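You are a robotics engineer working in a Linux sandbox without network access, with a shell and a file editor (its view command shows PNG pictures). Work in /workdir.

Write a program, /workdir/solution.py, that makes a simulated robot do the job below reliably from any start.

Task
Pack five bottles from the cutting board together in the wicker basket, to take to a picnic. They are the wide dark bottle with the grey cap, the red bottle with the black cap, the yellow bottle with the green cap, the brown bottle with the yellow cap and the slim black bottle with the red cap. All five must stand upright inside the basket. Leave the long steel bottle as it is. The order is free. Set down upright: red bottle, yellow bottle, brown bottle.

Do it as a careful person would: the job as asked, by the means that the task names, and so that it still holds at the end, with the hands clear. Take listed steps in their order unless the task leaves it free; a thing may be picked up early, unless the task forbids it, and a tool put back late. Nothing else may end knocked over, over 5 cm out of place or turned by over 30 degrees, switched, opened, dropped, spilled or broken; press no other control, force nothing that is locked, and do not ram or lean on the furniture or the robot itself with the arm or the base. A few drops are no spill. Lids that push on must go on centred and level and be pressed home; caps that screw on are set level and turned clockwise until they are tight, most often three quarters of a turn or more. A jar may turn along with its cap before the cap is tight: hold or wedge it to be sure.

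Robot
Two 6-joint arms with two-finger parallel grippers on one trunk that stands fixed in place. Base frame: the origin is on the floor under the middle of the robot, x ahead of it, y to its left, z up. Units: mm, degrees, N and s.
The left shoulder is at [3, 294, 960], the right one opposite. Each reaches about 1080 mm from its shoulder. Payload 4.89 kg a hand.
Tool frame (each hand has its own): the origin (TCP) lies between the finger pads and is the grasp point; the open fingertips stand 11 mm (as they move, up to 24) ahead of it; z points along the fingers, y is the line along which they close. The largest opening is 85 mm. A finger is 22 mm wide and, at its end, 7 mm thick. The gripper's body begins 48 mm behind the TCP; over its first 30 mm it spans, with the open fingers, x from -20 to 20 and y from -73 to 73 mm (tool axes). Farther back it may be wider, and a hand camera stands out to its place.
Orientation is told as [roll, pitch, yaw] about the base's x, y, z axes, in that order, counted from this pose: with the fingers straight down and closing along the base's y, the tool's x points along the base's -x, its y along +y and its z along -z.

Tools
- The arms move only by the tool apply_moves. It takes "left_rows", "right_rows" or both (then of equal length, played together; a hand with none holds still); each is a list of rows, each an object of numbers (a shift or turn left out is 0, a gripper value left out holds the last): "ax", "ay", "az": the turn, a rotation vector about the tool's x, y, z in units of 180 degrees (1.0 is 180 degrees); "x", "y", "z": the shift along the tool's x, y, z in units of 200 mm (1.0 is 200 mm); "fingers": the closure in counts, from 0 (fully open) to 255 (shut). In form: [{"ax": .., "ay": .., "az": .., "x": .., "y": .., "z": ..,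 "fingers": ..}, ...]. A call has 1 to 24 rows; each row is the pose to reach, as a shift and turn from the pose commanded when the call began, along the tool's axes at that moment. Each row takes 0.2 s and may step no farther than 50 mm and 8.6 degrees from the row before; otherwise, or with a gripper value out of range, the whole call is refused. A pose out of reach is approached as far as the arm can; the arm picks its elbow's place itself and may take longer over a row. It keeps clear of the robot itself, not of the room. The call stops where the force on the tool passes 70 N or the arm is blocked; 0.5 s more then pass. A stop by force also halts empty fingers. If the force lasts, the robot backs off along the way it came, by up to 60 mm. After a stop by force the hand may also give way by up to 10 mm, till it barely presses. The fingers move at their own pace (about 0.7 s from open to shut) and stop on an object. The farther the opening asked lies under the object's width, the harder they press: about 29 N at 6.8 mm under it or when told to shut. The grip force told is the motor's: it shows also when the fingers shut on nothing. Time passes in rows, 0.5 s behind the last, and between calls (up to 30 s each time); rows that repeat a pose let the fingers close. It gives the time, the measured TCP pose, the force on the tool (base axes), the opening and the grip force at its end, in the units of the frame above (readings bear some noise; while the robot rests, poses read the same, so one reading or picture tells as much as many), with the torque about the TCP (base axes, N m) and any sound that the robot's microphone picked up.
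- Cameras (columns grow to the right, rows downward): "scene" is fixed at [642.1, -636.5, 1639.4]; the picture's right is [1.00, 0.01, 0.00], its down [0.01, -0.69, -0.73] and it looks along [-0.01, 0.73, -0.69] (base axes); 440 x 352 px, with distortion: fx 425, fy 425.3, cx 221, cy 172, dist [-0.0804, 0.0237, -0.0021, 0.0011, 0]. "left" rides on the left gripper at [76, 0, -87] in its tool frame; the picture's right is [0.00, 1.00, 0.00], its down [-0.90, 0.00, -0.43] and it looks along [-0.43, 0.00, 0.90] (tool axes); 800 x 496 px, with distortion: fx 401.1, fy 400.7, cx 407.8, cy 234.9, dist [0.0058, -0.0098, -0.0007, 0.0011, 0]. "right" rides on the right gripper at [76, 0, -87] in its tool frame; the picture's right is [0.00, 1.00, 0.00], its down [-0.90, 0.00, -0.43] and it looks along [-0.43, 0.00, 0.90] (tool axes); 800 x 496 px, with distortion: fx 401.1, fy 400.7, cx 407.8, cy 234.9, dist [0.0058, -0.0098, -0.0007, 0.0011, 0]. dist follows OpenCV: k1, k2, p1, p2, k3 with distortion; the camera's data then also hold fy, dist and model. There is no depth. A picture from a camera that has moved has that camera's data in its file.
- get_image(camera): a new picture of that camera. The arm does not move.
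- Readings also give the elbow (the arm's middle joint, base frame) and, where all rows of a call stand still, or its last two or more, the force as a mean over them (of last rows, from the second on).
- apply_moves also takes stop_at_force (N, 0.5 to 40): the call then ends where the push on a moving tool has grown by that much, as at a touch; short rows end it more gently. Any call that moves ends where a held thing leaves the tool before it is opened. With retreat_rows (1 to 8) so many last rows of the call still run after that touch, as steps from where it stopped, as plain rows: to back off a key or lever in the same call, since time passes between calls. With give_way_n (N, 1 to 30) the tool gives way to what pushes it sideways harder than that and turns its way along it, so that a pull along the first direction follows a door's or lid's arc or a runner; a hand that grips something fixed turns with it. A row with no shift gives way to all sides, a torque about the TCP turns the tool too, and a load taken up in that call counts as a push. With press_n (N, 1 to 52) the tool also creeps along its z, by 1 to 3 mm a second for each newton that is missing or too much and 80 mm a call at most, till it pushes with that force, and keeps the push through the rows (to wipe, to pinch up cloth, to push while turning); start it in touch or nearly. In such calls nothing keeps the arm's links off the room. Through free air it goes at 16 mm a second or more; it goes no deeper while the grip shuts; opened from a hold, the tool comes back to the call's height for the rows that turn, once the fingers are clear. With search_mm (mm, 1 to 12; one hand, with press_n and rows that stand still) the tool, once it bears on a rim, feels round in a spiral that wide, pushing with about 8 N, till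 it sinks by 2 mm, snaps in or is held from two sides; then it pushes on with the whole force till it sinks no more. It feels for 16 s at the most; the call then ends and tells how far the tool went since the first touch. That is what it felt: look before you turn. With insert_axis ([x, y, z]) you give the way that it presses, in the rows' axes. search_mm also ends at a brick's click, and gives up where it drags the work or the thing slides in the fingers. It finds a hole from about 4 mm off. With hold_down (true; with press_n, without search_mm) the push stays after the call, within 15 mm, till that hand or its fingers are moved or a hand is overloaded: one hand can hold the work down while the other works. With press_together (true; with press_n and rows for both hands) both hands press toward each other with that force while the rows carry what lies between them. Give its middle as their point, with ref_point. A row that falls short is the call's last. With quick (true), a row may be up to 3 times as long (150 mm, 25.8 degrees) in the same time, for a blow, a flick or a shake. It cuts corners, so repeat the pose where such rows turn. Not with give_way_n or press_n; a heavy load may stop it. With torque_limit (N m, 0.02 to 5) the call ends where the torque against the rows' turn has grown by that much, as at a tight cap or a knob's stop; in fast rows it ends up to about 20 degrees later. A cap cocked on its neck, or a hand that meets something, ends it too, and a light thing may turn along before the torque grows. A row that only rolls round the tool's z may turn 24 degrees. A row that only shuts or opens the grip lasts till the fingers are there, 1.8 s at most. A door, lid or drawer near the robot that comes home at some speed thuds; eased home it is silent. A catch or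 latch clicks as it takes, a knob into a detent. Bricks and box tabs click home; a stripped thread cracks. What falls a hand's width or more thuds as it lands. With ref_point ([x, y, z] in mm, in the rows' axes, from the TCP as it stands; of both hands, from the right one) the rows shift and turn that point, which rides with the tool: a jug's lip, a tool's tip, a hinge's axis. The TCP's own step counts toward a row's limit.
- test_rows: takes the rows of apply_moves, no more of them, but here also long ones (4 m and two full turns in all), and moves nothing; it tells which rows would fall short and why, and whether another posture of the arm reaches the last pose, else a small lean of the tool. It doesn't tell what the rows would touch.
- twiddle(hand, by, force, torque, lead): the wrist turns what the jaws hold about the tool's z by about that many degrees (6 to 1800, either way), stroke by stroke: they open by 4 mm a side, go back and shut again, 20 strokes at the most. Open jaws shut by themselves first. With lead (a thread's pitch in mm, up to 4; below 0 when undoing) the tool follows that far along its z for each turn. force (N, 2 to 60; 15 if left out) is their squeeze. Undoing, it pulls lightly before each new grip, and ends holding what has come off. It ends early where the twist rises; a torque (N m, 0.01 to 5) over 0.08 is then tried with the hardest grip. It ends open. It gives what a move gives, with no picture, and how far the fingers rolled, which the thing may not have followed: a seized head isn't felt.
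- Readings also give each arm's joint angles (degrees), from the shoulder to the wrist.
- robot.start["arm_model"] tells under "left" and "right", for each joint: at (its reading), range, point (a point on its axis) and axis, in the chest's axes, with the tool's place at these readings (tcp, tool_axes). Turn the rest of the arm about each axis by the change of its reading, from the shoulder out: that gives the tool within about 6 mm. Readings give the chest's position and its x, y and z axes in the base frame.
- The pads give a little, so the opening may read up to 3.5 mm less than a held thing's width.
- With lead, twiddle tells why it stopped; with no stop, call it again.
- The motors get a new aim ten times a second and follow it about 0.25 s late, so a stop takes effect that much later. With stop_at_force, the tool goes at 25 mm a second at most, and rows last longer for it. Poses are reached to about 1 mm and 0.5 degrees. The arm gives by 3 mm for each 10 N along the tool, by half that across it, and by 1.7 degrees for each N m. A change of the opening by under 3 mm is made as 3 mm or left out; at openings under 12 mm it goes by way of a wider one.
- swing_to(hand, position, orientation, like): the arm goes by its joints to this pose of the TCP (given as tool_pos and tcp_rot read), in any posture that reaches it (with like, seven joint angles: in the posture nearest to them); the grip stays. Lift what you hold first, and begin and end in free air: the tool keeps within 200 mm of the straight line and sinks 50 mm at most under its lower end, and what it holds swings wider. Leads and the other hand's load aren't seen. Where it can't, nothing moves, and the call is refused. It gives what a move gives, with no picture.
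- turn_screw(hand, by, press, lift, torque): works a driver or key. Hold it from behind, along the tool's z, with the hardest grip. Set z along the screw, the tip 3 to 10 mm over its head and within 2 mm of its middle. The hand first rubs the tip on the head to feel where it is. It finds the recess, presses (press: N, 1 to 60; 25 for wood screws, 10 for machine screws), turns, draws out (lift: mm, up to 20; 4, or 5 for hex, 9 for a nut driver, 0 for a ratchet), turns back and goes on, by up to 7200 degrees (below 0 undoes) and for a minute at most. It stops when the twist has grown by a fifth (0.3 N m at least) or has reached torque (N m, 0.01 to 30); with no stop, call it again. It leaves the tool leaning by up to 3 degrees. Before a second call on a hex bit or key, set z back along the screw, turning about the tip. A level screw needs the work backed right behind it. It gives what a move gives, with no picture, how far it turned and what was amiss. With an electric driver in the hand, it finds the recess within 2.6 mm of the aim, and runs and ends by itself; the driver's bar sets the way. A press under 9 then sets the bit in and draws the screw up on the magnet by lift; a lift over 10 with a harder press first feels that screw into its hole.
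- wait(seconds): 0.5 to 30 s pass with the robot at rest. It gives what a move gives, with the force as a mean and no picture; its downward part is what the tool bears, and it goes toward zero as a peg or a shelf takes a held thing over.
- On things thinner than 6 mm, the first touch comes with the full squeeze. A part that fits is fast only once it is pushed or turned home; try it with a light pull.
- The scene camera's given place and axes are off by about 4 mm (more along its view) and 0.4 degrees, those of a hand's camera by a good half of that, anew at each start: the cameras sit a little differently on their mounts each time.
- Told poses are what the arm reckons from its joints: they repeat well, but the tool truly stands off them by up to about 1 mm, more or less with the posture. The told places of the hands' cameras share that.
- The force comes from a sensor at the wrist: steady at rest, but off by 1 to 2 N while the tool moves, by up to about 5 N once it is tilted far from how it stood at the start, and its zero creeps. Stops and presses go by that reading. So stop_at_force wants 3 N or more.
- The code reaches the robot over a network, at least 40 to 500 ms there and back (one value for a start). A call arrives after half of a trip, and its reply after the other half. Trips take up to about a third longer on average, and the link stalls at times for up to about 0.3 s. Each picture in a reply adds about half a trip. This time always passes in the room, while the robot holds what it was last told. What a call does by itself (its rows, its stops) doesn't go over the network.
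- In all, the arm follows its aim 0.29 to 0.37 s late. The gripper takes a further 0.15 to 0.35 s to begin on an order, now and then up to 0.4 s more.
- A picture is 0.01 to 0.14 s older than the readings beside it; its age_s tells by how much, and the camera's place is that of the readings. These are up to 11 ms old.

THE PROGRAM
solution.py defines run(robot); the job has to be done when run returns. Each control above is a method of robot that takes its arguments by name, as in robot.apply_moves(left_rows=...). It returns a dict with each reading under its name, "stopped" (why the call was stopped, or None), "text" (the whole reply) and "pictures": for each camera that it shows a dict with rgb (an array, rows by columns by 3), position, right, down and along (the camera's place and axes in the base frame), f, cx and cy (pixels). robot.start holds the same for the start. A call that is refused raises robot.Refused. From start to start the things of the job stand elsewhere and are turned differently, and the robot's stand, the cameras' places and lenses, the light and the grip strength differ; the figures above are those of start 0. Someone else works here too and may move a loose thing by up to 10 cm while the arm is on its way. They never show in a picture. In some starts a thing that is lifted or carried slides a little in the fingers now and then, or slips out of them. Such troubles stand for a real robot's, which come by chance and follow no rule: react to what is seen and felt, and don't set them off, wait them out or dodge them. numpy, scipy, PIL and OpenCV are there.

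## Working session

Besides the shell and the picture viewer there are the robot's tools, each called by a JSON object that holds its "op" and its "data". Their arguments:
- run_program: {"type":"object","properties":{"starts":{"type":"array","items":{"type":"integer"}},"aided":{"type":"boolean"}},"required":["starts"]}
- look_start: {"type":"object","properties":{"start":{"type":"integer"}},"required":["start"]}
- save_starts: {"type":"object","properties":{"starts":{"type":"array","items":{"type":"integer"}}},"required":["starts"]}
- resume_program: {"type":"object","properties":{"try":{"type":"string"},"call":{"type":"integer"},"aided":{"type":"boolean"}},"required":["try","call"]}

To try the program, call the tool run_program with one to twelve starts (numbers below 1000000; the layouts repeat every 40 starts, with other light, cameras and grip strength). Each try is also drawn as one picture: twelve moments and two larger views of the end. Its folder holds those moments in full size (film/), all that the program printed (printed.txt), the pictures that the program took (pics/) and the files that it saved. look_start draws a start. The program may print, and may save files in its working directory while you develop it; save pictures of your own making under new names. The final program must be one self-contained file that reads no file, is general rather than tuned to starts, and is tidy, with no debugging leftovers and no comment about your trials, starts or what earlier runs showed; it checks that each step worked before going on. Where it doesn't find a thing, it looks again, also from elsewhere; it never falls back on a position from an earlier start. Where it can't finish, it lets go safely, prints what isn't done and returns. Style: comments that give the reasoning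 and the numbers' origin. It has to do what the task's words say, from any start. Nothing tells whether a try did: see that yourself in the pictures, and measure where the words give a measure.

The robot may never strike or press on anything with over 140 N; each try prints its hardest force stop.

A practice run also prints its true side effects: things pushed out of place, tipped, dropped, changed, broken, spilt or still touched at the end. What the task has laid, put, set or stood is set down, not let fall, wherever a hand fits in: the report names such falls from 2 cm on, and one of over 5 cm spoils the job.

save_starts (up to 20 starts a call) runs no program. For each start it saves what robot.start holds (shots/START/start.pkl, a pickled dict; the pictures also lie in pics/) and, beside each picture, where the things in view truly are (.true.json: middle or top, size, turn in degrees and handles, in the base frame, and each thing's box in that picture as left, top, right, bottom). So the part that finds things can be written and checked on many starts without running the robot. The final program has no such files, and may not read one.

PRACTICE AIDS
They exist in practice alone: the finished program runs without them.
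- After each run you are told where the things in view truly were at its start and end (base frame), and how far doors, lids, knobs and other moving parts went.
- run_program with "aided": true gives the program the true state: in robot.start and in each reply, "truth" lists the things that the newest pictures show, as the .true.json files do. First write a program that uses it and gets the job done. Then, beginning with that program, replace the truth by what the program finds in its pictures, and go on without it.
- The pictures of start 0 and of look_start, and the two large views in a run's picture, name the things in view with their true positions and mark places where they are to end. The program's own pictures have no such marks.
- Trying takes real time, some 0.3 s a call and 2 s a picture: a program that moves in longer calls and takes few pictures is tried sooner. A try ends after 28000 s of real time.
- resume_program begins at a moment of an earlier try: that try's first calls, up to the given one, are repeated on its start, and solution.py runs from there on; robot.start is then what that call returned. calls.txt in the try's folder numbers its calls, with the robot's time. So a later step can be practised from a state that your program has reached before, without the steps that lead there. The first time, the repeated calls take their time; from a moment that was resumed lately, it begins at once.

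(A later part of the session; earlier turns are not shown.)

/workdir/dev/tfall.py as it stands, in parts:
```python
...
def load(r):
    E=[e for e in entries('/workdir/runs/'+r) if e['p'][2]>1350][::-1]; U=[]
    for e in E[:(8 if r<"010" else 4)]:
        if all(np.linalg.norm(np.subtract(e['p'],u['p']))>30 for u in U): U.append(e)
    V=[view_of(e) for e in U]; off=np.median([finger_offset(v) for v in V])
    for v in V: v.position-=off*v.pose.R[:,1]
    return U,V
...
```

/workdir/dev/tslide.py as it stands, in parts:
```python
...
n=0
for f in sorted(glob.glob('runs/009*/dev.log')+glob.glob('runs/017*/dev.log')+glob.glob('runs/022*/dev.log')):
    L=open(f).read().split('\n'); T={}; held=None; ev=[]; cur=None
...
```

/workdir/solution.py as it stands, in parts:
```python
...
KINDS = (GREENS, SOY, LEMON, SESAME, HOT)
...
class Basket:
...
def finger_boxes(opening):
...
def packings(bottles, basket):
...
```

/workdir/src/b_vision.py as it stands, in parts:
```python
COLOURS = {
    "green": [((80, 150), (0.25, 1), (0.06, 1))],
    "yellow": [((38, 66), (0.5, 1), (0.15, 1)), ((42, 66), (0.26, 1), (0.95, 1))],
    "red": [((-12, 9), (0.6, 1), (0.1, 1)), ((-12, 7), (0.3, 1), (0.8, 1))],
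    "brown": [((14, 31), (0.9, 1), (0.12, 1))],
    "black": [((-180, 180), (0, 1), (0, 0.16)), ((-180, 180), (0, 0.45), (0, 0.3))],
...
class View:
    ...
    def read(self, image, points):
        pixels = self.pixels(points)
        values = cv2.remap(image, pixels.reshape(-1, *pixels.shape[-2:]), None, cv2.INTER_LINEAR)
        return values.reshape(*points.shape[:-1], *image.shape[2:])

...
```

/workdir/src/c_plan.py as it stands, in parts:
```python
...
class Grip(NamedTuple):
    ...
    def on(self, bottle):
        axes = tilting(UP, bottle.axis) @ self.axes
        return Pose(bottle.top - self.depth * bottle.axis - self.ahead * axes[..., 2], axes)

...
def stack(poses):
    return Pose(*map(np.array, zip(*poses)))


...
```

{"op": "run_program", "data": {"starts": [163,179,161,210,211,212,213,214,217,218], "aided": true}}

```text
start 163: the program ran to its end; ended at 366 s after 151 calls; force stops 0; side effects: none; picture: runs/023_start163/film.png
truly, at the start (base frame, mm): greens bottle middle [852.0, -139.0, 1005.0], turned -169.0 degrees; woven basket top [673.0, -102.0, 939.0], turned -95.0 degrees; hot sauce bottle middle [868.0, 144.0, 1009.0], turned -31.0 degrees; lemon juice bottle middle [693.0, 76.0, 1004.0], turned 10.0 degrees; sesame oil bottle middle [773.0, 83.0, 1009.0], turned 171.0 degrees; soy sauce bottle middle [858.0, -4.0, 1024.0], turned -106.0 degrees; woven basket middle [673.0, -102.0, 984.0], turned -95.0 degrees; greens bottle cap middle [852.0, -139.0, 1072.0], turned -169.0 degrees; sweetener box middle [614.0, -595.0, 992.0], turned -98.0 degrees; freezer door middle [475.0, 544.0, 1319.0], turned to 0.0 degrees (shut 0.0, open 115.0)
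truly, at the end (base frame, mm): greens bottle middle [648.0, -132.0, 1011.0], turned -169.0 degrees; woven basket top [673.0, -102.0, 939.0], turned -95.0 degrees; hot sauce bottle middle [702.0, -165.0, 1014.0], turned 41.0 degrees; lemon juice bottle middle [711.0, -43.0, 1009.0], turned 37.0 degrees; sesame oil bottle middle [708.0, -101.0, 1014.0], turned 151.0 degrees; soy sauce bottle middle [652.0, -55.0, 1029.0], turned -116.0 degrees; greens bottle cap middle [648.0, -132.0, 1078.0], turned -169.0 degrees; freezer door middle [475.0, 544.0, 1319.0], turned to 0.0 degrees (shut 0.0, open 115.0); woven basket middle [673.0, -102.0, 984.0], turned -95.0 degrees
truly, parts that move: freezer door turns from 0 (shut) to 115 (open) degrees: 0 at the start, 0 to 0 on the way, 0 at the end; faucet spout turns from 0 (shut) to 95 (open) degrees: 0 at the start, 0 to 0 on the way, 0 at the end; faucet lever turns from 0 (shut) to 32 (open) degrees: -0 at the start, -0 to -0 on the way, -0 at the end; disposal switch turns from 0 (shut) to 44 (open) degrees: -0 at the start, -0 to -0 on the way, -0 at the end
Looking again: the red bottle has slid to the fingertips.
All five bottles stand in the basket.

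start 179: the program ran to its end; ended at 432 s after 182 calls; force stops 0; side effects: none; picture: runs/023_start179/film.png
truly, at the start (base frame, mm): greens bottle middle [845.0, -71.0, 1005.0], turned 95.0 degrees; woven basket top [680.0, -90.0, 939.0], turned -90.0 degrees; hot sauce bottle middle [729.0, 96.0, 1009.0], turned 86.0 degrees; lemon juice bottle middle [844.0, 154.0, 1004.0], turned -34.0 degrees; sesame oil bottle middle [633.0, 134.0, 1009.0], turned 179.0 degrees; soy sauce bottle middle [830.0, 21.0, 1024.0], turned -28.0 degrees; woven basket middle [680.0, -90.0, 984.0], turned -90.0 degrees; freezer door middle [475.0, 544.0, 1319.0], turned to 0.0 degrees (shut 0.0, open 115.0); greens bottle cap middle [846.0, -71.0, 1072.0], turned 95.0 degrees; sweetener box middle [614.0, -595.0, 992.0], turned -98.0 degrees; cutting board middle [810.0, -8.0, 926.0], turned -90.0 degrees
truly, at the end (base frame, mm): greens bottle middle [701.0, -67.0, 1011.0], turned 75.0 degrees; hot sauce bottle middle [642.0, -93.0, 1014.0], turned 77.0 degrees; lemon juice bottle middle [649.0, -148.0, 1009.0], turned 10.0 degrees; sesame oil bottle middle [644.0, -30.0, 1014.0], turned -107.0 degrees; soy sauce bottle middle [710.0, -141.0, 1029.0], turned -29.0 degrees; greens bottle cap middle [702.0, -67.0, 1078.0], turned 75.0 degrees; freezer door middle [475.0, 544.0, 1319.0], turned to 0.0 degrees (shut 0.0, open 115.0); woven basket middle [680.0, -90.0, 984.0], turned -90.0 degrees
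truly, parts that move: freezer door turns from 0 (shut) to 115 (open) degrees: 0 at the start, 0 to 0 on the way, 0 at the end; faucet spout turns from 0 (shut) to 95 (open) degrees: 0 at the start, 0 to 0 on the way, 0 at the end; faucet lever turns from 0 (shut) to 32 (open) degrees: -0 at the start, -0 to -0 on the way, -0 at the end; disposal switch turns from 0 (shut) to 44 (open) degrees: -0 at the start, -0 to -0 on the way, -0 at the end
Looking again: the brown bottle has slid to the fingertips.
  slip call 114 h 32 depth -188 r 25.0
Looking again: the yellow bottle slipped out of the fingers.
All five bottles stand in the basket.

start 161: the program ran to its end; ended at 305 s after 129 calls; force stops 0; side effects: none; picture: runs/023_start161/film.png
truly, at the start (base frame, mm): greens bottle middle [834.0, 11.0, 1005.0], turned 33.0 degrees; woven basket top [680.0, -90.0, 939.0], turned -90.0 degrees; hot sauce bottle middle [712.0, 96.0, 1009.0], turned -160.0 degrees; lemon juice bottle middle [645.0, 145.0, 1004.0], turned -90.0 degrees; sesame oil bottle middle [794.0, 114.0, 1009.0], turned 165.0 degrees; soy sauce bottle middle [879.0, 124.0, 1023.0], turned 16.0 degrees; woven basket middle [680.0, -90.0, 984.0], turned -90.0 degrees; greens bottle cap middle [835.0, 11.0, 1072.0], turned 33.0 degrees; freezer door middle [475.0, 544.0, 1319.0], turned to 0.0 degrees (shut 0.0, open 115.0); cutting board middle [810.0, -8.0, 926.0], turned -90.0 degrees
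truly, at the end (base frame, mm): greens bottle middle [702.0, -62.0, 1011.0], turned 23.0 degrees; hot sauce bottle middle [644.0, -93.0, 1014.0], turned 179.0 degrees; lemon juice bottle middle [648.0, -147.0, 1009.0], turned -45.0 degrees; sesame oil bottle middle [644.0, -29.0, 1014.0], turned -115.0 degrees; soy sauce bottle middle [707.0, -137.0, 1029.0], turned 26.0 degrees; greens bottle cap middle [703.0, -62.0, 1078.0], turned 23.0 degrees; freezer door middle [475.0, 544.0, 1319.0], turned to 0.0 degrees (shut 0.0, open 115.0); woven basket middle [680.0, -90.0, 984.0], turned -90.0 degrees
truly, parts that move: freezer door turns from 0 (shut) to 115 (open) degrees: 0 at the start, 0 to 0 on the way, 0 at the end; faucet spout turns from 0 (shut) to 95 (open) degrees: 0 at the start, 0 to 0 on the way, 0 at the end; faucet lever turns from 0 (shut) to 32 (open) degrees: -0 at the start, -0 to -0 on the way, -0 at the end
All five bottles stand in the basket.

start 210: the program ran to its end; ended at 279 s after 128 calls; force stops 0; side effects: none; picture: runs/023_start210/film.png
truly, at the start (base frame, mm): greens bottle middle [817.0, -120.0, 1005.0], turned -160.0 degrees; woven basket top [680.0, -40.0, 939.0], turned -90.0 degrees; hot sauce bottle middle [829.0, 172.0, 1009.0], turned -121.0 degrees; lemon juice bottle middle [669.0, 189.0, 1004.0], turned 96.0 degrees; sesame oil bottle middle [857.0, 64.0, 1009.0], turned 116.0 degrees; soy sauce bottle middle [751.0, 154.0, 1024.0], turned -99.0 degrees; woven basket middle [680.0, -40.0, 984.0], turned -90.0 degrees; greens bottle cap middle [817.0, -120.0, 1072.0], turned -160.0 degrees; freezer door middle [475.0, 594.0, 1319.0], turned to 0.0 degrees (shut 0.0, open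 115.0); sweetener box middle [614.0, -545.0, 992.0], turned -98.0 degrees; cutting board middle [810.0, 42.0, 926.0], turned -90.0 degrees
truly, at the end (base frame, mm): greens bottle middle [704.0, -60.0, 1011.0], turned -180.0 degrees; hot sauce bottle middle [642.0, -34.0, 1014.0], turned -101.0 degrees; lemon juice bottle middle [647.0, 20.0, 1009.0], turned 87.0 degrees; sesame oil bottle middle [644.0, -96.0, 1014.0], turned 136.0 degrees; soy sauce bottle middle [710.0, 18.0, 1029.0], turned -109.0 degrees; greens bottle cap middle [704.0, -60.0, 1078.0], turned -180.0 degrees; woven basket middle [680.0, -40.0, 984.0], turned -90.0 degrees; freezer door middle [475.0, 594.0, 1319.0], turned to 0.0 degrees (shut 0.0, open 115.0)
truly, parts that move: freezer door turns from 0 (shut) to 115 (open) degrees: 0 at the start, 0 to 0 on the way, 0 at the end; faucet lever turns from 0 (shut) to 32 (open) degrees: -0 at the start, -0 to -0 on the way, -0 at the end; faucet spout turns from 0 (shut) to 95 (open) degrees: 0 at the start, 0 to 0 on the way, 0 at the end
All five bottles stand in the basket.

start 211: the program ran to its end; ended at 303 s after 132 calls; force stops 0; side effects: none; picture: runs/023_start211/film.png
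truly, at the start (base frame, mm): greens bottle middle [847.0, -101.0, 1005.0], turned -113.0 degrees; hot sauce bottle middle [822.0, 204.0, 1009.0], turned -9.0 degrees; lemon juice bottle middle [635.0, 103.0, 1004.0], turned -88.0 degrees; sesame oil bottle middle [659.0, 212.0, 1009.0], turned 163.0 degrees; soy sauce bottle middle [849.0, 111.0, 1024.0], turned 18.0 degrees; sweetener box middle [614.0, -545.0, 992.0], turned -98.0 degrees; kitchen timer dial middle [452.0, -860.0, 953.0], turned to 0.0 degrees (shut 0.0, open 330.0); kitchen timer middle [452.0, -860.0, 927.0], turned -90.0 degrees; pasta server middle [704.0, -694.0, 996.0], turned -88.0 degrees; freezer door middle [475.0, 594.0, 1319.0], turned to 0.0 degrees (shut 0.0, open 115.0); dish soap spray bottle middle [525.0, -903.0, 1056.0], turned -152.0 degrees; tea tablets box middle [615.0, -895.0, 994.0], turned -140.0 degrees; plastic cup middle [766.0, -625.0, 975.0], turned -90.0 degrees; woven basket middle [680.0, -40.0, 984.0], turned -90.0 degrees
truly, at the end (base frame, mm): greens bottle middle [657.0, -71.0, 1011.0], turned -113.0 degrees; woven basket top [680.0, -40.0, 939.0], turned -90.0 degrees; hot sauce bottle middle [717.0, -101.0, 1014.0], turned 56.0 degrees; lemon juice bottle middle [711.0, 18.0, 1009.0], turned -79.0 degrees; sesame oil bottle middle [716.0, -37.0, 1014.0], turned 155.0 degrees; soy sauce bottle middle [652.0, 3.0, 1029.0], turned 18.0 degrees; greens bottle cap middle [657.0, -71.0, 1078.0], turned -113.0 degrees; woven basket middle [680.0, -40.0, 984.0], turned -90.0 degrees; freezer door middle [475.0, 594.0, 1319.0], turned to 0.0 degrees (shut 0.0, open 115.0)
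truly, parts that move: kitchen timer dial turns from 0 (shut) to 330 (open) degrees: 0 at the start, 0 to 0 on the way, 0 at the end; freezer door turns from 0 (shut) to 115 (open) degrees: 0 at the start, 0 to 0 on the way, 0 at the end; faucet spout turns from 0 (shut) to 95 (open) degrees: 0 at the start, 0 to 0 on the way, 0 at the end; faucet lever turns from 0 (shut) to 32 (open) degrees: -0 at the start, -0 to -0 on the way, -0 at the end
All five bottles stand in the basket.

start 212: the program ran to its end; ended at 458 s after 172 calls; force stops 0; side effects: none; picture: runs/023_start212/film.png
truly, at the start (base frame, mm): greens bottle middle [884.0, -200.0, 1005.0], turned 6.0 degrees; woven basket top [730.0, -140.0, 939.0], turned -90.0 degrees; hot sauce bottle middle [695.0, 10.0, 1009.0], turned -90.0 degrees; lemon juice bottle middle [698.0, 110.0, 1004.0], turned 3.0 degrees; sesame oil bottle middle [862.0, -13.0, 1009.0], turned -159.0 degrees; soy sauce bottle middle [941.0, 117.0, 1023.0], turned -4.0 degrees; woven basket middle [730.0, -140.0, 984.0], turned -90.0 degrees; freezer door middle [525.0, 494.0, 1319.0], turned to 0.0 degrees (shut 0.0, open 115.0); greens bottle cap middle [884.0, -200.0, 1072.0], turned 6.0 degrees
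truly, at the end (base frame, mm): greens bottle middle [753.0, -111.0, 1011.0], turned 6.0 degrees; woven basket top [730.0, -140.0, 939.0], turned -90.0 degrees; hot sauce bottle middle [696.0, -80.0, 1014.0], turned -20.0 degrees; lemon juice bottle middle [703.0, -198.0, 1009.0], turned 45.0 degrees; sesame oil bottle middle [694.0, -143.0, 1014.0], turned -169.0 degrees; soy sauce bottle middle [759.0, -185.0, 1029.0], turned 27.0 degrees; greens bottle cap middle [753.0, -111.0, 1078.0], turned 6.0 degrees; freezer door middle [525.0, 494.0, 1319.0], turned to 0.0 degrees (shut 0.0, open 115.0); woven basket middle [730.0, -140.0, 984.0], turned -90.0 degrees
truly, parts that move: freezer door turns from 0 (shut) to 115 (open) degrees: 0 at the start, 0 to 0 on the way, 0 at the end; faucet spout turns from 0 (shut) to 95 (open) degrees: 0 at the start, 0 to 0 on the way, 0 at the end; faucet lever turns from 0 (shut) to 32 (open) degrees: -0 at the start, -0 to -0 on the way, -0 at the end; disposal switch turns from 0 (shut) to 44 (open) degrees: -0 at the start, -0 to -0 on the way, -0 at the end
  slip call 59 h 32 depth -157 r 25.0
Looking again: the yellow bottle slipped out of the fingers.
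  slip call 135 h 32 depth -228 r 28.0
Looking again: the slim black bottle slipped out of the fingers.
All five bottles stand in the basket.

start 213: the program ran to its end; ended at 366 s after 162 calls; force stops 0; side effects: none; picture: runs/023_start213/film.png
truly, at the start (base frame, mm): greens bottle middle [840.0, -70.0, 1005.0], turned 113.0 degrees; woven basket top [680.0, -40.0, 939.0], turned -90.0 degrees; hot sauce bottle middle [641.0, 211.0, 1009.0], turned -83.0 degrees; lemon juice bottle middle [842.0, 167.0, 1004.0], turned -135.0 degrees; sesame oil bottle middle [735.0, 185.0, 1009.0], turned -90.0 degrees; soy sauce bottle middle [837.0, 47.0, 1024.0], turned -167.0 degrees; freezer door middle [475.0, 594.0, 1319.0], turned to 0.0 degrees (shut 0.0, open 115.0); woven basket middle [680.0, -40.0, 984.0], turned -90.0 degrees; greens bottle cap middle [841.0, -70.0, 1072.0], turned 113.0 degrees
truly, at the end (base frame, mm): greens bottle middle [703.0, -15.0, 1011.0], turned 93.0 degrees; woven basket top [680.0, -40.0, 939.0], turned -90.0 degrees; hot sauce bottle middle [642.0, -44.0, 1014.0], turned -104.0 degrees; lemon juice bottle middle [650.0, -99.0, 1009.0], turned -105.0 degrees; sesame oil bottle middle [646.0, 19.0, 1014.0], turned -18.0 degrees; soy sauce bottle middle [710.0, -88.0, 1029.0], turned -161.0 degrees; greens bottle cap middle [703.0, -15.0, 1078.0], turned 93.0 degrees; woven basket middle [680.0, -40.0, 984.0], turned -90.0 degrees; freezer door middle [475.0, 594.0, 1319.0], turned to 0.0 degrees (shut 0.0, open 115.0)
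truly, parts that move: freezer door turns from 0 (shut) to 115 (open) degrees: 0 at the start, 0 to 0 on the way, 0 at the end; faucet spout turns from 0 (shut) to 95 (open) degrees: 0 at the start, 0 to 0 on the way, 0 at the end; faucet lever turns from 0 (shut) to 32 (open) degrees: -0 at the start, -0 to -0 on the way, -0 at the end
  slip call 41 h 32 depth -61 r 37.0
Looking again: the wide dark bottle slipped out of the fingers.
All five bottles stand in the basket.

start 214: the program ran to its end; ended at 435 s after 167 calls; force stops 0; side effects: none; picture: runs/023_start214/film.png
truly, at the start (base frame, mm): greens bottle middle [837.0, -86.0, 1005.0], turned 100.0 degrees; hot sauce bottle middle [815.0, 137.0, 1009.0], turned 109.0 degrees; lemon juice bottle middle [654.0, 123.0, 1004.0], turned -100.0 degrees; sesame oil bottle middle [737.0, 155.0, 1009.0], turned 99.0 degrees; soy sauce bottle middle [813.0, 24.0, 1024.0], turned 28.0 degrees; sweetener box middle [614.0, -595.0, 992.0], turned -98.0 degrees; freezer door middle [475.0, 544.0, 1319.0], turned to 0.0 degrees (shut 0.0, open 115.0); kitchen timer dial middle [452.0, -910.0, 953.0], turned to 0.0 degrees (shut 0.0, open 330.0); pasta server middle [704.0, -744.0, 996.0], turned -88.0 degrees; kitchen timer middle [452.0, -910.0, 927.0], turned -90.0 degrees
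truly, at the end (base frame, mm): greens bottle middle [659.0, -122.0, 1011.0], turned 100.0 degrees; woven basket top [680.0, -90.0, 939.0], turned -90.0 degrees; hot sauce bottle middle [717.0, -152.0, 1014.0], turned 179.0 degrees; lemon juice bottle middle [709.0, -31.0, 1009.0], turned -102.0 degrees; sesame oil bottle middle [717.0, -86.0, 1014.0], turned 106.0 degrees; soy sauce bottle middle [651.0, -44.0, 1029.0], turned 28.0 degrees; greens bottle cap middle [659.0, -122.0, 1078.0], turned 100.0 degrees; freezer door middle [475.0, 544.0, 1319.0], turned to 0.0 degrees (shut 0.0, open 115.0); woven basket middle [680.0, -90.0, 984.0], turned -90.0 degrees
truly, parts that move: freezer door turns from 0 (shut) to 115 (open) degrees: 0 at the start, 0 to 0 on the way, 0 at the end; kitchen timer dial turns from 0 (shut) to 330 (open) degrees: 0 at the start, 0 to 0 on the way, 0 at the end; faucet spout turns from 0 (shut) to 95 (open) degrees: 0 at the start, 0 to 0 on the way, 0 at the end; faucet lever turns from 0 (shut) to 32 (open) degrees: -0 at the start, -0 to -0 on the way, -0 at the end
Looking again: the yellow bottle has slid to the fingertips.
All five bottles stand in the basket.

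start 217: the program ran to its end; ended at 289 s after 127 calls; force stops 0; side effects: none; picture: runs/023_start217/film.png
truly, at the start (base frame, mm): greens bottle middle [890.0, -77.0, 1005.0], turned -156.0 degrees; woven basket top [748.0, -88.0, 939.0], turned 87.0 degrees; hot sauce bottle middle [823.0, 148.0, 1009.0], turned -87.0 degrees; lemon juice bottle middle [892.0, 91.0, 1004.0], turned -67.0 degrees; sesame oil bottle middle [685.0, 216.0, 1009.0], turned -6.0 degrees; soy sauce bottle middle [826.0, 219.0, 1024.0], turned 18.0 degrees; woven basket middle [748.0, -88.0, 984.0], turned 87.0 degrees; freezer door middle [525.0, 594.0, 1319.0], turned to 0.0 degrees (shut 0.0, open 115.0); greens bottle cap middle [890.0, -77.0, 1072.0], turned -156.0 degrees; sweetener box middle [664.0, -545.0, 992.0], turned -98.0 degrees
truly, at the end (base frame, mm): greens bottle middle [740.0, -88.0, 1011.0], turned -126.0 degrees; hot sauce bottle middle [708.0, -146.0, 1014.0], turned -117.0 degrees; lemon juice bottle middle [777.0, -148.0, 1009.0], turned -28.0 degrees; sesame oil bottle middle [718.0, -24.0, 1014.0], turned -26.0 degrees; soy sauce bottle middle [786.0, -33.0, 1029.0], turned -4.0 degrees; greens bottle cap middle [740.0, -88.0, 1078.0], turned -126.0 degrees; woven basket middle [748.0, -88.0, 984.0], turned 87.0 degrees; freezer door middle [525.0, 594.0, 1319.0], turned to 0.0 degrees (shut 0.0, open 115.0)
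truly, parts that move: freezer door turns from 0 (shut) to 115 (open) degrees: 0 at the start, 0 to 0 on the way, 0 at the end; faucet spout turns from 0 (shut) to 95 (open) degrees: 0 at the start, 0 to 0 on the way, 0 at the end; faucet lever turns from 0 (shut) to 32 (open) degrees: -0 at the start, -0 to -0 on the way, -0 at the end; disposal switch turns from 0 (shut) to 44 (open) degrees: -0 at the start, -0 to -0 on the way, -0 at the end
All five bottles stand in the basket.

start 218: the program ran to its end; ended at 476 s after 182 calls; force stops 0; side effects: none; picture: runs/023_start218/film.png
truly, at the start (base frame, mm): greens bottle middle [835.0, -203.0, 1005.0], turned -175.0 degrees; woven basket top [680.0, -140.0, 939.0], turned -90.0 degrees; hot sauce bottle middle [679.0, 10.0, 1009.0], turned 154.0 degrees; lemon juice bottle middle [812.0, 52.0, 1004.0], turned 172.0 degrees; sesame oil bottle middle [735.0, 85.0, 1009.0], turned -90.0 degrees; soy sauce bottle middle [830.0, -33.0, 1024.0], turned 149.0 degrees; woven basket middle [680.0, -140.0, 984.0], turned -90.0 degrees; greens bottle cap middle [835.0, -203.0, 1072.0], turned -175.0 degrees; freezer door middle [475.0, 494.0, 1319.0], turned to 0.0 degrees (shut 0.0, open 115.0); cutting board middle [810.0, -58.0, 926.0], turned -90.0 degrees
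truly, at the end (base frame, mm): greens bottle middle [700.0, -114.0, 1011.0], turned -176.0 degrees; hot sauce bottle middle [641.0, -146.0, 1014.0], turned 150.0 degrees; lemon juice bottle middle [652.0, -201.0, 1009.0], turned -147.0 degrees; sesame oil bottle middle [646.0, -78.0, 1014.0], turned 0.0 degrees; soy sauce bottle middle [711.0, -187.0, 1029.0], turned 170.0 degrees; greens bottle cap middle [701.0, -114.0, 1078.0], turned -176.0 degrees; freezer door middle [475.0, 494.0, 1319.0], turned to 0.0 degrees (shut 0.0, open 115.0); woven basket middle [680.0, -140.0, 984.0], turned -90.0 degrees
truly, parts that move: freezer door turns from 0 (shut) to 115 (open) degrees: 0 at the start, 0 to 0 on the way, 0 at the end; faucet spout turns from 0 (shut) to 95 (open) degrees: 0 at the start, 0 to 0 on the way, 0 at the end; faucet lever turns from 0 (shut) to 32 (open) degrees: -0 at the start, -0 to -0 on the way, -0 at the end; disposal switch turns from 0 (shut) to 44 (open) degrees: -0 at the start, -0 to -0 on the way, -0 at the end
  slip call 18 h 32 depth -56 r 22.0
Looking again: the red bottle slipped out of the fingers.
Looking again: the red bottle has slid to the fingertips.
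All five bottles stand in the basket.
```

```bash
cd /workdir; rm -rf dev/src_v4; cp -r src dev/src_v4; grep -H "slide .* est" runs/023_*/dev.log | python -c "
import sys,re,numpy as np
L=sys.stdin.read().strip().split('\n'); A=np.array([[float(x) for x in re.search(r'est (\S+) true (\S+) h (\S+)',l).groups()] for l in L])
print(len(A),np.percentile(A[:,0]-A[:,1],[0,3,50,97,100]))
for l,a in zip(L,A):
    if max(a[:2])>10: print(l[9:18],l.split('slide')[1])
"; python dev/tslide.py >/dev/null; sed -i "s#glob.glob('runs/009\*/dev.log')+glob.glob('runs/017\*/dev.log')+glob.glob('runs/022\*/dev.log')#glob.glob('runs/023*/dev.log')#" dev/tslide.py; python dev/tslide.py | awk '{split($10,a,"->"); if (a[2]>9 || NF<4) print}'
```

```text
167 [-9.2   -5.51  -0.7    4.942 14.3  ]
start163/  red bottle est 20.5 true 16.8 h 32
start179/  brown bottle est 13.5 true 13.7 h 32
start179/  brown bottle est 12.5 true 14.3 h 32
start179/  brown bottle est 14.0 true 14.0 h 130
start214/  yellow bottle est 25.5 true 24.8 h 31
start218/  red bottle est 14.5 true 0.2 h 32
023_start161 lemon call 69 dt 21.7 rise 129 slide 4->13 tilt 3 w 31.2->31.2
023_start163 hot call 109 dt 2.3 rise 32 slide 0->17 tilt 0 w 30.1->30.1
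023_start179 sesame call 60 dt 2.2 rise 32 slide 0->14 tilt 0 w 31.2->31.6
023_start214 lemon call 39 dt 3.1 rise 31 slide 0->26 tilt 0 w 31.2->31.2
023_start217 soy call 112 dt 13.3 rise 130 slide 7->13 tilt 1 w 31.2->31.2
59 picks
```

```bash
cd /workdir; cat > /tmp/f.py <<'E'
import pickle,glob,numpy as np
for f in ('a_geometry','b_vision','c_plan'): exec(open(f'/workdir/src/{f}.py').read())
s=pickle.load(open(sorted(glob.glob('shots/*/start.pkl'))[0],'rb'))
for j in s['arm_model']['right']['joints'] if 'joints' in s['arm_model']['right'] else s['arm_model']['right'].items(): print(j)
print(sorted({round(g,1) for g,_ in packings([],Basket(np.zeros(2),0.))}))
print([(k.name,k.cap_height,k.grip_depth,round(k.tipping_lean)) for k in KINDS])
print([finger_boxes(o)[0][2] for o in (85.3,59,31.4,0)])
E
python /tmp/f.py; python -m pyflakes solution.py 2>&1 | head -3; python - <<'E'
import re,ast,collections
s=''.join(open(f).read() for f in sorted(__import__('glob').glob('/workdir/src/*.py')))
c=collections.Counter(re.findall(r'[A-Za-z_]\w+',s)); t=ast.parse(s)
names={n.name for n in ast.walk(t) if isinstance(n,(ast.FunctionDef,ast.ClassDef))}|{n.id for n in ast.walk(t) if isinstance(n,ast.Name) and isinstance(n.ctx,ast.Store)}|{n.attr for n in ast.walk(t) if isinstance(n,ast.Attribute) and isinstance(n.ctx,ast.Store)}
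print([n for n in names if c[n]<2 and len(n)>1])
E
```

```text
('at', [12.02, -9.03, 0.0, 80.2, 71.17, 90.09, 11.87])
('range', [[-170.0, 170.0], [-95.0, 112.0], [0.0, 0.0], [2.0, 164.0], [-66.0, 273.0], [-170.0, 170.0], [-175.0, 175.0]])
('point', [[60.0, -420.0, 0.0], [31.3, -285.0, 0.0], [31.3, -285.0, 0.0], [-6.7, -427.1, 419.7], [356.1, -349.8, 546.3], [329.7, -225.6, 546.3], [427.5, -204.9, 446.3]])
('axis', [[0.0, 0.0, 1.0], [-0.2083, 0.9781, 0.0], [0.0, 0.0, 0.0], [-0.2083, 0.9781, 0.0], [0.2083, -0.9781, 0.0], [-0.9781, -0.2083, 0.0], [0.0003, -0.0015, -1.0]])
('slides', [False, False, False, False, False, False, False])
('tcp', [427.6, -205.1, 304.2])
('tool_axes', [[-1.0, -0.0026, -0.0003], [-0.0026, 1.0, -0.0015], [0.0003, -0.0015, -1.0]])
[np.float64(7.2), np.float64(7.7), np.float64(7.8)]
[('wide dark bottle', np.float64(16.0), np.float64(6.0), 25), ('slim black bottle', np.float64(20.0), 10.0, 16), ('yellow bottle', np.float64(20.0), 10.0, 18), ('brown bottle', np.float64(20.0), 10.0, 16), ('red bottle', np.float64(20.0), 10.0, 15)]
[(np.float64(3.056185717785425), np.float64(11.056185717785425)), (np.float64(11.343194400036381), np.float64(19.34319440003638)), (np.float64(15.623758264530622), np.float64(23.623758264530622)), (np.float64(16.216780755299396), np.float64(24.216780755299396))]
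python3.13: No module named pyflakes
['run', 'force']
```

Create /workdir/src/a_geometry.py:
```python
"""Pack five bottles from the cutting board upright into the wicker basket.

The five fit with only about 7 mm between them and to the wall, which leaves no room for a finger beside their bodies,
so each is held by its cap. The right arm does the work: the fridge beside the board is in the left arm's way.

The job runs in rounds, and each round starts from what the hand camera shows at that moment:
  1. Survey: find the basket and the bottles, and so check what the last round did.
  2. Plan: choose the arrangement, the order and the grips together, and try the whole move on a model of the room.
  3. Act: look again from close by, grip, carry low, lower until the floor is felt, let go.
Whatever goes otherwise than planned ends the round. A bottle that has fallen over is stood up on the board again.

Lengths are in mm and angles in degrees, in the robot's base frame unless a comment says otherwise.
"""

import copy
import functools
import itertools
from contextlib import suppress
from dataclasses import dataclass
from typing import NamedTuple

import cv2
import numpy as np
from scipy.ndimage import maximum_filter, uniform_filter
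from scipy.optimize import minimize
from scipy.sparse.csgraph import dijkstra
from scipy.spatial.transform import Rotation

# ======================================================================================================================
# The things: their measured sizes and shapes. Where they stand is found in the pictures.
# ======================================================================================================================

UP = np.array([0.0, 0.0, 1.0])
BOARD_Z = 934.0  # top of the cutting board; the cameras give no depth, so places are found at known heights
BOARD_HALF = np.array([200.0, 202.0])
FRIDGE_GAP = 48.0  # from the board's left edge to the fridge: 58 mm, less 10 for the error in the board's place
BASKET_FLOOR_Z = BOARD_Z + 5
RIM_Z = BOARD_Z + 97  # middle of the round cane that forms the basket's rim
RIM_RADIUS = 5.2
BASKET_HALF = np.array([92.3, 67.5])  # the clear opening inside the rim
BASKET_CORNER = 26.0  # radius of the opening's corners


def unit(v):
    return v / np.linalg.norm(v, axis=-1, keepdims=True)


def heading(degrees):
    """Level unit vectors, counted from the x axis toward the y axis."""
    a = np.radians(degrees)
    return np.stack([np.cos(a), np.sin(a), np.zeros_like(a)], -1)


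def rounded_box(points, half, corner=0.0, middle=(0, 0, 0)):
    """Distance from a rectangle or box with rounded corners; negative inside, as are all distances here."""
    beyond = [np.abs(points[..., i] - middle[i]) - (half[i] - corner) for i in range(len(half))]
    outside = np.sqrt(sum(np.maximum(b, 0) ** 2 for b in beyond))
    return outside + np.minimum(functools.reduce(np.maximum, beyond), 0) - corner


class Kind:
    """One of the bottles: its colours and its outline, as (radius, height) from the foot up to the top of the cap."""

    def __init__(self, name, body_colour, cap_colour, outline):
        self.name, self.body_colour, self.cap_colour = name, body_colour, cap_colour
        self.outline = np.array(outline, float)
        self.radius = self.outline[0, 0]
        self.cap_radius, self.height = self.outline[-1]
        self.cap_height = self.height - self.outline[-2, 1]
        # The fingertips reach up to 16 mm past the gripped point; from this depth they end just above the shoulder.
        self.grip_depth = min(10.0, self.cap_height - 10)
        # At a smaller lean its middle is still over its foot (taken as 0.9 of the radius), and it rights itself.
        self.tipping_lean = np.degrees(np.arctan(1.8 * self.radius / self.height))

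    def radius_at(self, height):
        return np.interp(height, self.outline[:, 1], self.outline[:, 0])

    @functools.cached_property
    def distances(self):
        """Distance from the bottle's skin, tabled in half millimetres over the radius and the height from -80 mm."""
        radius, height = np.meshgrid(np.arange(0, 120, 0.5), np.arange(-80, 320, 0.5), indexing="ij")
        inside = (radius <= self.radius_at(height)) & (height >= 0) & (height <= self.height)
        away = [cv2.distanceTransform(m.astype(np.uint8), cv2.DIST_L2, 5) for m in (~inside, inside)]
        return (away[0] - away[1]) / 2


# The colours name entries of COLOURS. The red bottle's black cap shines grey from above, hence "dull".
GREENS = Kind("wide dark bottle", "violet", "grey",
              [(37, 0), (37, 106), (35, 115), (28, 126), (29.5, 130), (29.5, 146)])
SOY = Kind("slim black bottle", "black", "red", [(28, 0), (28, 108), (24, 128), (13, 157), (15.7, 160), (15.7, 180)])
LEMON = Kind("yellow bottle", "yellow", "green", [(25, 0), (25, 82), (22, 97), (13, 117), (15.7, 120), (15.7, 140)])
SESAME = Kind("brown bottle", "brown", "yellow", [(24, 0), (24, 90), (21, 106), (13, 127), (15.7, 130), (15.7, 150)])
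HOT = Kind("red bottle", "red", "dull", [(22, 0), (22, 90), (19.5, 106), (13, 127), (15.7, 130), (15.7, 150)])
KINDS = (GREENS, SOY, LEMON, SESAME, HOT)  # the five to pack, widest first
STEEL = Kind("steel bottle", "dull", "black", [(35, 0), (35, 188), (31, 201), (24, 208), (26, 210), (26, 235)])


@dataclass(eq=False)
class Bottle:
    """A bottle in some pose: the middle of its cap's top, and the unit vector from its foot to there."""

    kind: Kind
    top: np.ndarray
    axis: np.ndarray

    @classmethod
    def standing(cls, kind, xy, floor):
        return cls(kind, np.array([xy[0], xy[1], floor + kind.height]), UP)

    @property
    def foot(self):
        return self.top - self.kind.height * self.axis

    @property
    def middle(self):
        return self.top - self.kind.height / 2 * self.axis

    @property
    def lean(self):
        return np.degrees(np.arccos(np.clip(self.axis[2], -1, 1)))

    @property
    def fallen(self):
        """Lying, or propped on something: 8 degrees is half the lean at which the slim ones tip."""
        return self.lean > 8

    @property
    def lowest(self):
        """Height of its lowest point."""
        radii, heights = self.kind.outline.T
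        rise = self.axis[..., 2:]
        return self.foot[..., 2] + (heights * rise - radii * np.sqrt(np.maximum(1 - rise ** 2, 0))).min(-1)

    def distance(self, points):
        offset = points - self.foot
        height = offset @ self.axis
        radius = np.sqrt(np.maximum(np.einsum("...i,...i", offset, offset) - height ** 2, 0))
        table = self.kind.distances
        return table[np.minimum(2 * radius + 0.5, len(table) - 1).astype(int),
                     np.clip(2 * height + 160.5, 0, table.shape[1] - 1).astype(int)]

    def spokes(self, count):
        """Unit vectors all round its axis."""
        side = unit(np.cross(self.axis, [0.6, 0.8, 0.0] if abs(self.axis[2]) > 0.5 else UP))
        return heading(np.arange(count) * 360 / count) @ np.array([side, np.cross(self.axis, side), self.axis])

    def surface(self):
        """Points on its skin, about 10 mm apart."""
        heights = np.linspace(0, self.kind.height, int(self.kind.height / 10))
        rings = self.kind.radius_at(heights)[:, None, None] * self.spokes(int(self.kind.radius / 1.5))
        return (self.foot + heights[:, None, None] * self.axis + rings).reshape(-1, 3)


@dataclass(eq=False)
class Basket:
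    """The basket's middle (x, y) and the heading of its long side. "Local" places are along and across that side."""

    middle: np.ndarray
    yaw: float

    @property
    def axes(self):
        return heading(np.array([self.yaw, self.yaw + 90]))[:, :2]

    def local(self, points):
        return (points[..., :2] - self.middle) @ self.axes.T

    def world(self, local):
        return self.middle + local @ self.axes

    def depth_inside(self, points):
        """How far inside the wall the points lie, seen from above."""
        return -rounded_box(self.local(points), BASKET_HALF, BASKET_CORNER)

    def floor(self, point):
        """Height of what lies under the point: the basket's floor or the board."""
        return BASKET_FLOOR_Z if self.depth_inside(point) > 0 else BOARD_Z

    def holds(self, bottle):
        """Judged by the bottle's lower end, since the cap of a leaning one may be on the other side of the rim."""
        return self.depth_inside(bottle.foot + bottle.kind.radius * bottle.axis) > 0

    def stand(self, bottle):
        """The bottle stood upright on what lies under its cap."""
        return Bottle.standing(bottle.kind, bottle.top, self.floor(bottle.top))

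    def ring(self, beyond, count):
        """Places all round the basket, that far beyond the inner side of its wall."""
        local = heading((np.arange(count) + 0.5) * 360 / count)[:, :2] * (BASKET_HALF + beyond)
        for _ in range(8):
            local -= unit(local) * (rounded_box(local, BASKET_HALF, BASKET_CORNER) - beyond)[:, None]
        return self.world(local)

    def surface(self):
        """Points on its wall, about 10 mm apart."""
        ring = self.ring(RIM_RADIUS, 72)
        return np.vstack([np.c_[ring, np.full(len(ring), z)] for z in np.arange(RIM_Z, BOARD_Z, -10)])

    def distance(self, points):
        """Distance from its wall, taken to be as thick as the rim all the way down."""
        aside = np.abs(self.depth_inside(points) + RIM_RADIUS) - RIM_RADIUS
        above = points[..., 2] - (RIM_Z + RIM_RADIUS)
        return np.hypot(np.maximum(aside, 0), np.maximum(above, 0)) + np.minimum(np.maximum(aside, above), 0)


@dataclass(eq=False)
class Block:
    """A box to keep out of, square to the base frame."""

    low: np.ndarray
    high: np.ndarray

    @classmethod
    def around(cls, thing, margin):
        return cls(thing.surface().min(0) - margin, thing.surface().max(0) + margin)

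    def distance(self, points):
        return rounded_box(points, (self.high - self.low) / 2, middle=(self.low + self.high) / 2)


def room_blocks(board):
    """The kitchen round the board, measured from the board's middle, since the robot may stand anywhere before it."""
    def block(x, y, top):
        return Block(np.array([board[0] + x[0], board[1] + y[0], 0]), np.array([board[0] + x[1], board[1] + y[1], top]))

    wall = BOARD_HALF[1] + FRIDGE_GAP
    return [block((-260, 600), (-1500, wall), BOARD_Z),  # the counter with the board
            block((-380, 600), (wall, 1500), 1900),  # the fridge
            block((130, 600), (-350, -210), BOARD_Z + 100),  # the spout of the tap
            block((230, 600), (-1500, wall), BOARD_Z + 170),  # what stands behind the board
            block((-260, 600), (-1500, -430), BOARD_Z + 170)]  # what stands beyond the sink


# ======================================================================================================================
# The right arm and its hand, as a model to try moves on. Most functions take whole arrays of poses.
# ======================================================================================================================

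class Pose(NamedTuple):
    """The TCP's place p, and the tool's axes as the columns of R."""

    p: np.ndarray
    R: np.ndarray

    def at(self, index):
        return Pose(self.p[index], self.R[index])

    def shifted(self, by):
        return Pose(self.p + by, self.R)

    def carry(self, bottle):
        """A bottle given in the tool frame, in the base frame."""
        return Bottle(bottle.kind, self.p + self.R @ bottle.top, self.R @ bottle.axis)

    def relative(self, bottle):
        """A bottle given in the base frame, in the tool frame."""
        return Bottle(bottle.kind, (bottle.top - self.p) @ self.R, bottle.axis @ self.R)


FINGERS_DOWN = np.diag([-1.0, 1.0, -1.0])  # the tool's axes where roll, pitch and yaw read 0


def hand_axes(azimuth, tilt):
    """Axes of a hand with level jaws, tilted from straight down toward the azimuth, its camera on the upper side."""
    ahead = heading(azimuth)
    sin, cos = (f(np.radians(tilt))[..., None] for f in (np.sin, np.cos))
    x, z = cos * ahead + sin * UP, sin * ahead - cos * UP
    return np.stack([x, np.cross(z, x), z], -1)


def turn_between(a, b):
    """The rotation vector from pose a to pose b, in a's axes."""
    return Rotation.from_matrix(a.R.T @ b.R).as_rotvec(degrees=True)


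def tilting(a, b):
    """The smallest rotation that takes direction a to direction b."""
    normal = np.cross(a, b)
    return Rotation.from_rotvec(unit(normal + 1e-12) * np.arctan2(np.linalg.norm(normal), a @ b)).as_matrix()


def about_z(degrees):
    return np.stack([heading(degrees), heading(degrees + 90), 0 * heading(degrees) + UP], -1)


def blend(a, b, shares):
    """Poses at these shares of the straight way from a to b."""
    turns = Rotation.from_rotvec(shares[:, None] * turn_between(a, b), degrees=True)
    return Pose(a.p + shares[:, None] * (b.p - a.p), a.R @ turns.as_matrix())


# Where the first two axes cross, and the distances between the further ones, as robot.start["arm_model"] gives them.
SHOULDER = np.array([60.0, -420.0, 960.0])
UPPER_ARM, FOREARM, WRIST_ASIDE, WRIST_AHEAD, TOOL_LENGTH = 425.0, 392.0, 134.0, 100.0, 242.1
LINK_RADIUS = 50.0  # the robot does not keep its links off the room, so the model has them as tubes this thick


def solve_arm(pose):
    """The joint angles for a pose, elbow up, and points along the links from the wrist to the elbow.

    The angles are in the order of the robot's seven readings, of which the third is always 0.
    """
    def dot(a, b):
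        return np.einsum("...i,...i", a, b)

    x, z = pose.R[..., 0], pose.R[..., 2]
    wrist = pose.p - TOOL_LENGTH * z - SHOULDER
    # The arm folds in an upright plane that passes the wrist at a fixed distance.
    pan = np.arctan2(wrist[..., 1], wrist[..., 0]) - np.arcsin(
        WRIST_ASIDE / np.maximum(np.hypot(wrist[..., 0], wrist[..., 1]), WRIST_ASIDE))
    ahead, left = heading(np.degrees(pan)), heading(np.degrees(pan) + 90)
    # The last link before the wrist lies along that plane, square to the tool; the two long links reach its other end.
    link = unit(np.cross(z, left) + 1e-9)
    knuckle = wrist - WRIST_AHEAD * link
    out, up = dot(knuckle, ahead), knuckle[..., 2]
    bend = np.arccos(np.clip((out ** 2 + up ** 2 - UPPER_ARM ** 2 - FOREARM ** 2) / (2 * UPPER_ARM * FOREARM), -1, 1))
    lift = np.arctan2(out, up) - np.arctan2(FOREARM * np.sin(bend), UPPER_ARM + FOREARM * np.cos(bend))
    pitch = lift + bend - np.arctan2(-link[..., 2], dot(link, ahead))
    swivel = np.arccos(np.clip(dot(z, left), -1, 1))
    roll = np.arctan2(dot(np.cross(x, link), z), -dot(link, x))
    joints = np.degrees(np.stack([pan, lift, 0 * pan, bend, pitch, swivel, roll], -1))
    elbow = UPPER_ARM * (np.sin(lift)[..., None] * ahead + np.cos(lift)[..., None] * UP)
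    forearm_end = knuckle - WRIST_ASIDE * left
    chain = [wrist - 10 * z, knuckle + 15 * left, forearm_end - 20 * left, elbow]
    links = [a + s * (b - a) for a, b in zip(chain, chain[1:]) for s in np.linspace(0, 1, 6)]
    return joints, SHOULDER + np.stack(links, -2)


def reachable(pose, spare=0.0):
    """Whether the arm gets there in its working posture, with so many degrees to spare in each joint.

    The limits are the joints' ranges, narrowed so that the elbow is never straight, the wrist's axes never fall in
    line (swivel 0 or 180) and the arm does not fold onto itself: there, straight moves would fall short.
    """
    joints = solve_arm(pose)[0]
    low = np.array([-100, -60, -90, 12, -10, 26, -169]) + spare
    high = np.array([100, 100, 90, 138, 208, 154, 171]) - spare * np.array([1, 1, 1, 1, 1, 1, 0.5])
    return ((joints > low) & (joints < high)).all(-1)


def box_skin(x, y, z):
    """Points on the faces of a box, at most 9 mm apart: closer than the rim, the thinnest obstacle, is thick."""
    sides = [np.linspace(a, b, int((b - a) / 9) + 2) for a, b in (x, y, z)]
    grid = np.stack(np.meshgrid(*sides, indexing="ij"), -1)
    skin = np.ones(grid.shape[:3], bool)
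    skin[1:-1, 1:-1, 1:-1] = False
    return grid[skin]


def finger_boxes(opening):
    """The finger on the +y side as boxes in the tool frame: its tip, its pad and three parts of its linkage."""
    inner = opening / 2
    # It swings on a 57.5 mm link, which puts its tip 11 mm ahead of the TCP when open and 24 mm when shut.
    tip = 11 + np.sqrt(57.5 ** 2 - (inner - 5.7) ** 2) - 44
    return [((-11, 11), (inner, inner + 8), (tip - 8, tip)),
            ((-12, 12), (inner, inner + 16), (tip - 38, tip - 8)),
            ((-14, 14), (inner + 4, inner + 32), (tip - 58, tip - 40)),
            ((-20, 20), (min(inner, 10), inner + 14), (-78, tip - 46)),
            ((-14, 14), (30, max(inner + 32, 68)), (-94, tip - 62))]


@functools.cache
def hand_points(opening):
    """The hand's skin in the tool frame: the fingers, the round body back to the wrist, and what stands out from it."""
    finger = np.vstack([box_skin(*box) for box in finger_boxes(opening)])
    rings = [radius * heading(np.arange(0, 360, 15)) + z * UP
             for radius, z in [(28, -80), (38, -90)] + [(41, z) for z in range(-105, -240, -20)]]
    return np.vstack([finger, finger * [1, -1, 1], *rings,
                      box_skin((-56, -48), (-22, 22), (-126, -72)),  # opposite the camera
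                      box_skin((85, 103), (-24, 24), (-118, -74))])  # the camera's housing


def gauge(poses, points):
    """A function that tells for each pose how far a thing is from these points of the tool and from the arm."""
    cloud = poses.p[..., None, :] + points @ np.swapaxes(poses.R, -1, -2)
    links = solve_arm(poses)[1]
    return functools.cache(
        lambda thing: np.minimum(thing.distance(cloud).min(-1), thing.distance(links).min(-1) - LINK_RADIUS))


def clearances(poses, points, obstacles):
    """Those distances, by pose and obstacle."""
    return np.stack(list(map(gauge(poses, points), obstacles)), -1)
```

```text
Existing file was successfully overwritten at /workdir/src/a_geometry.py
```

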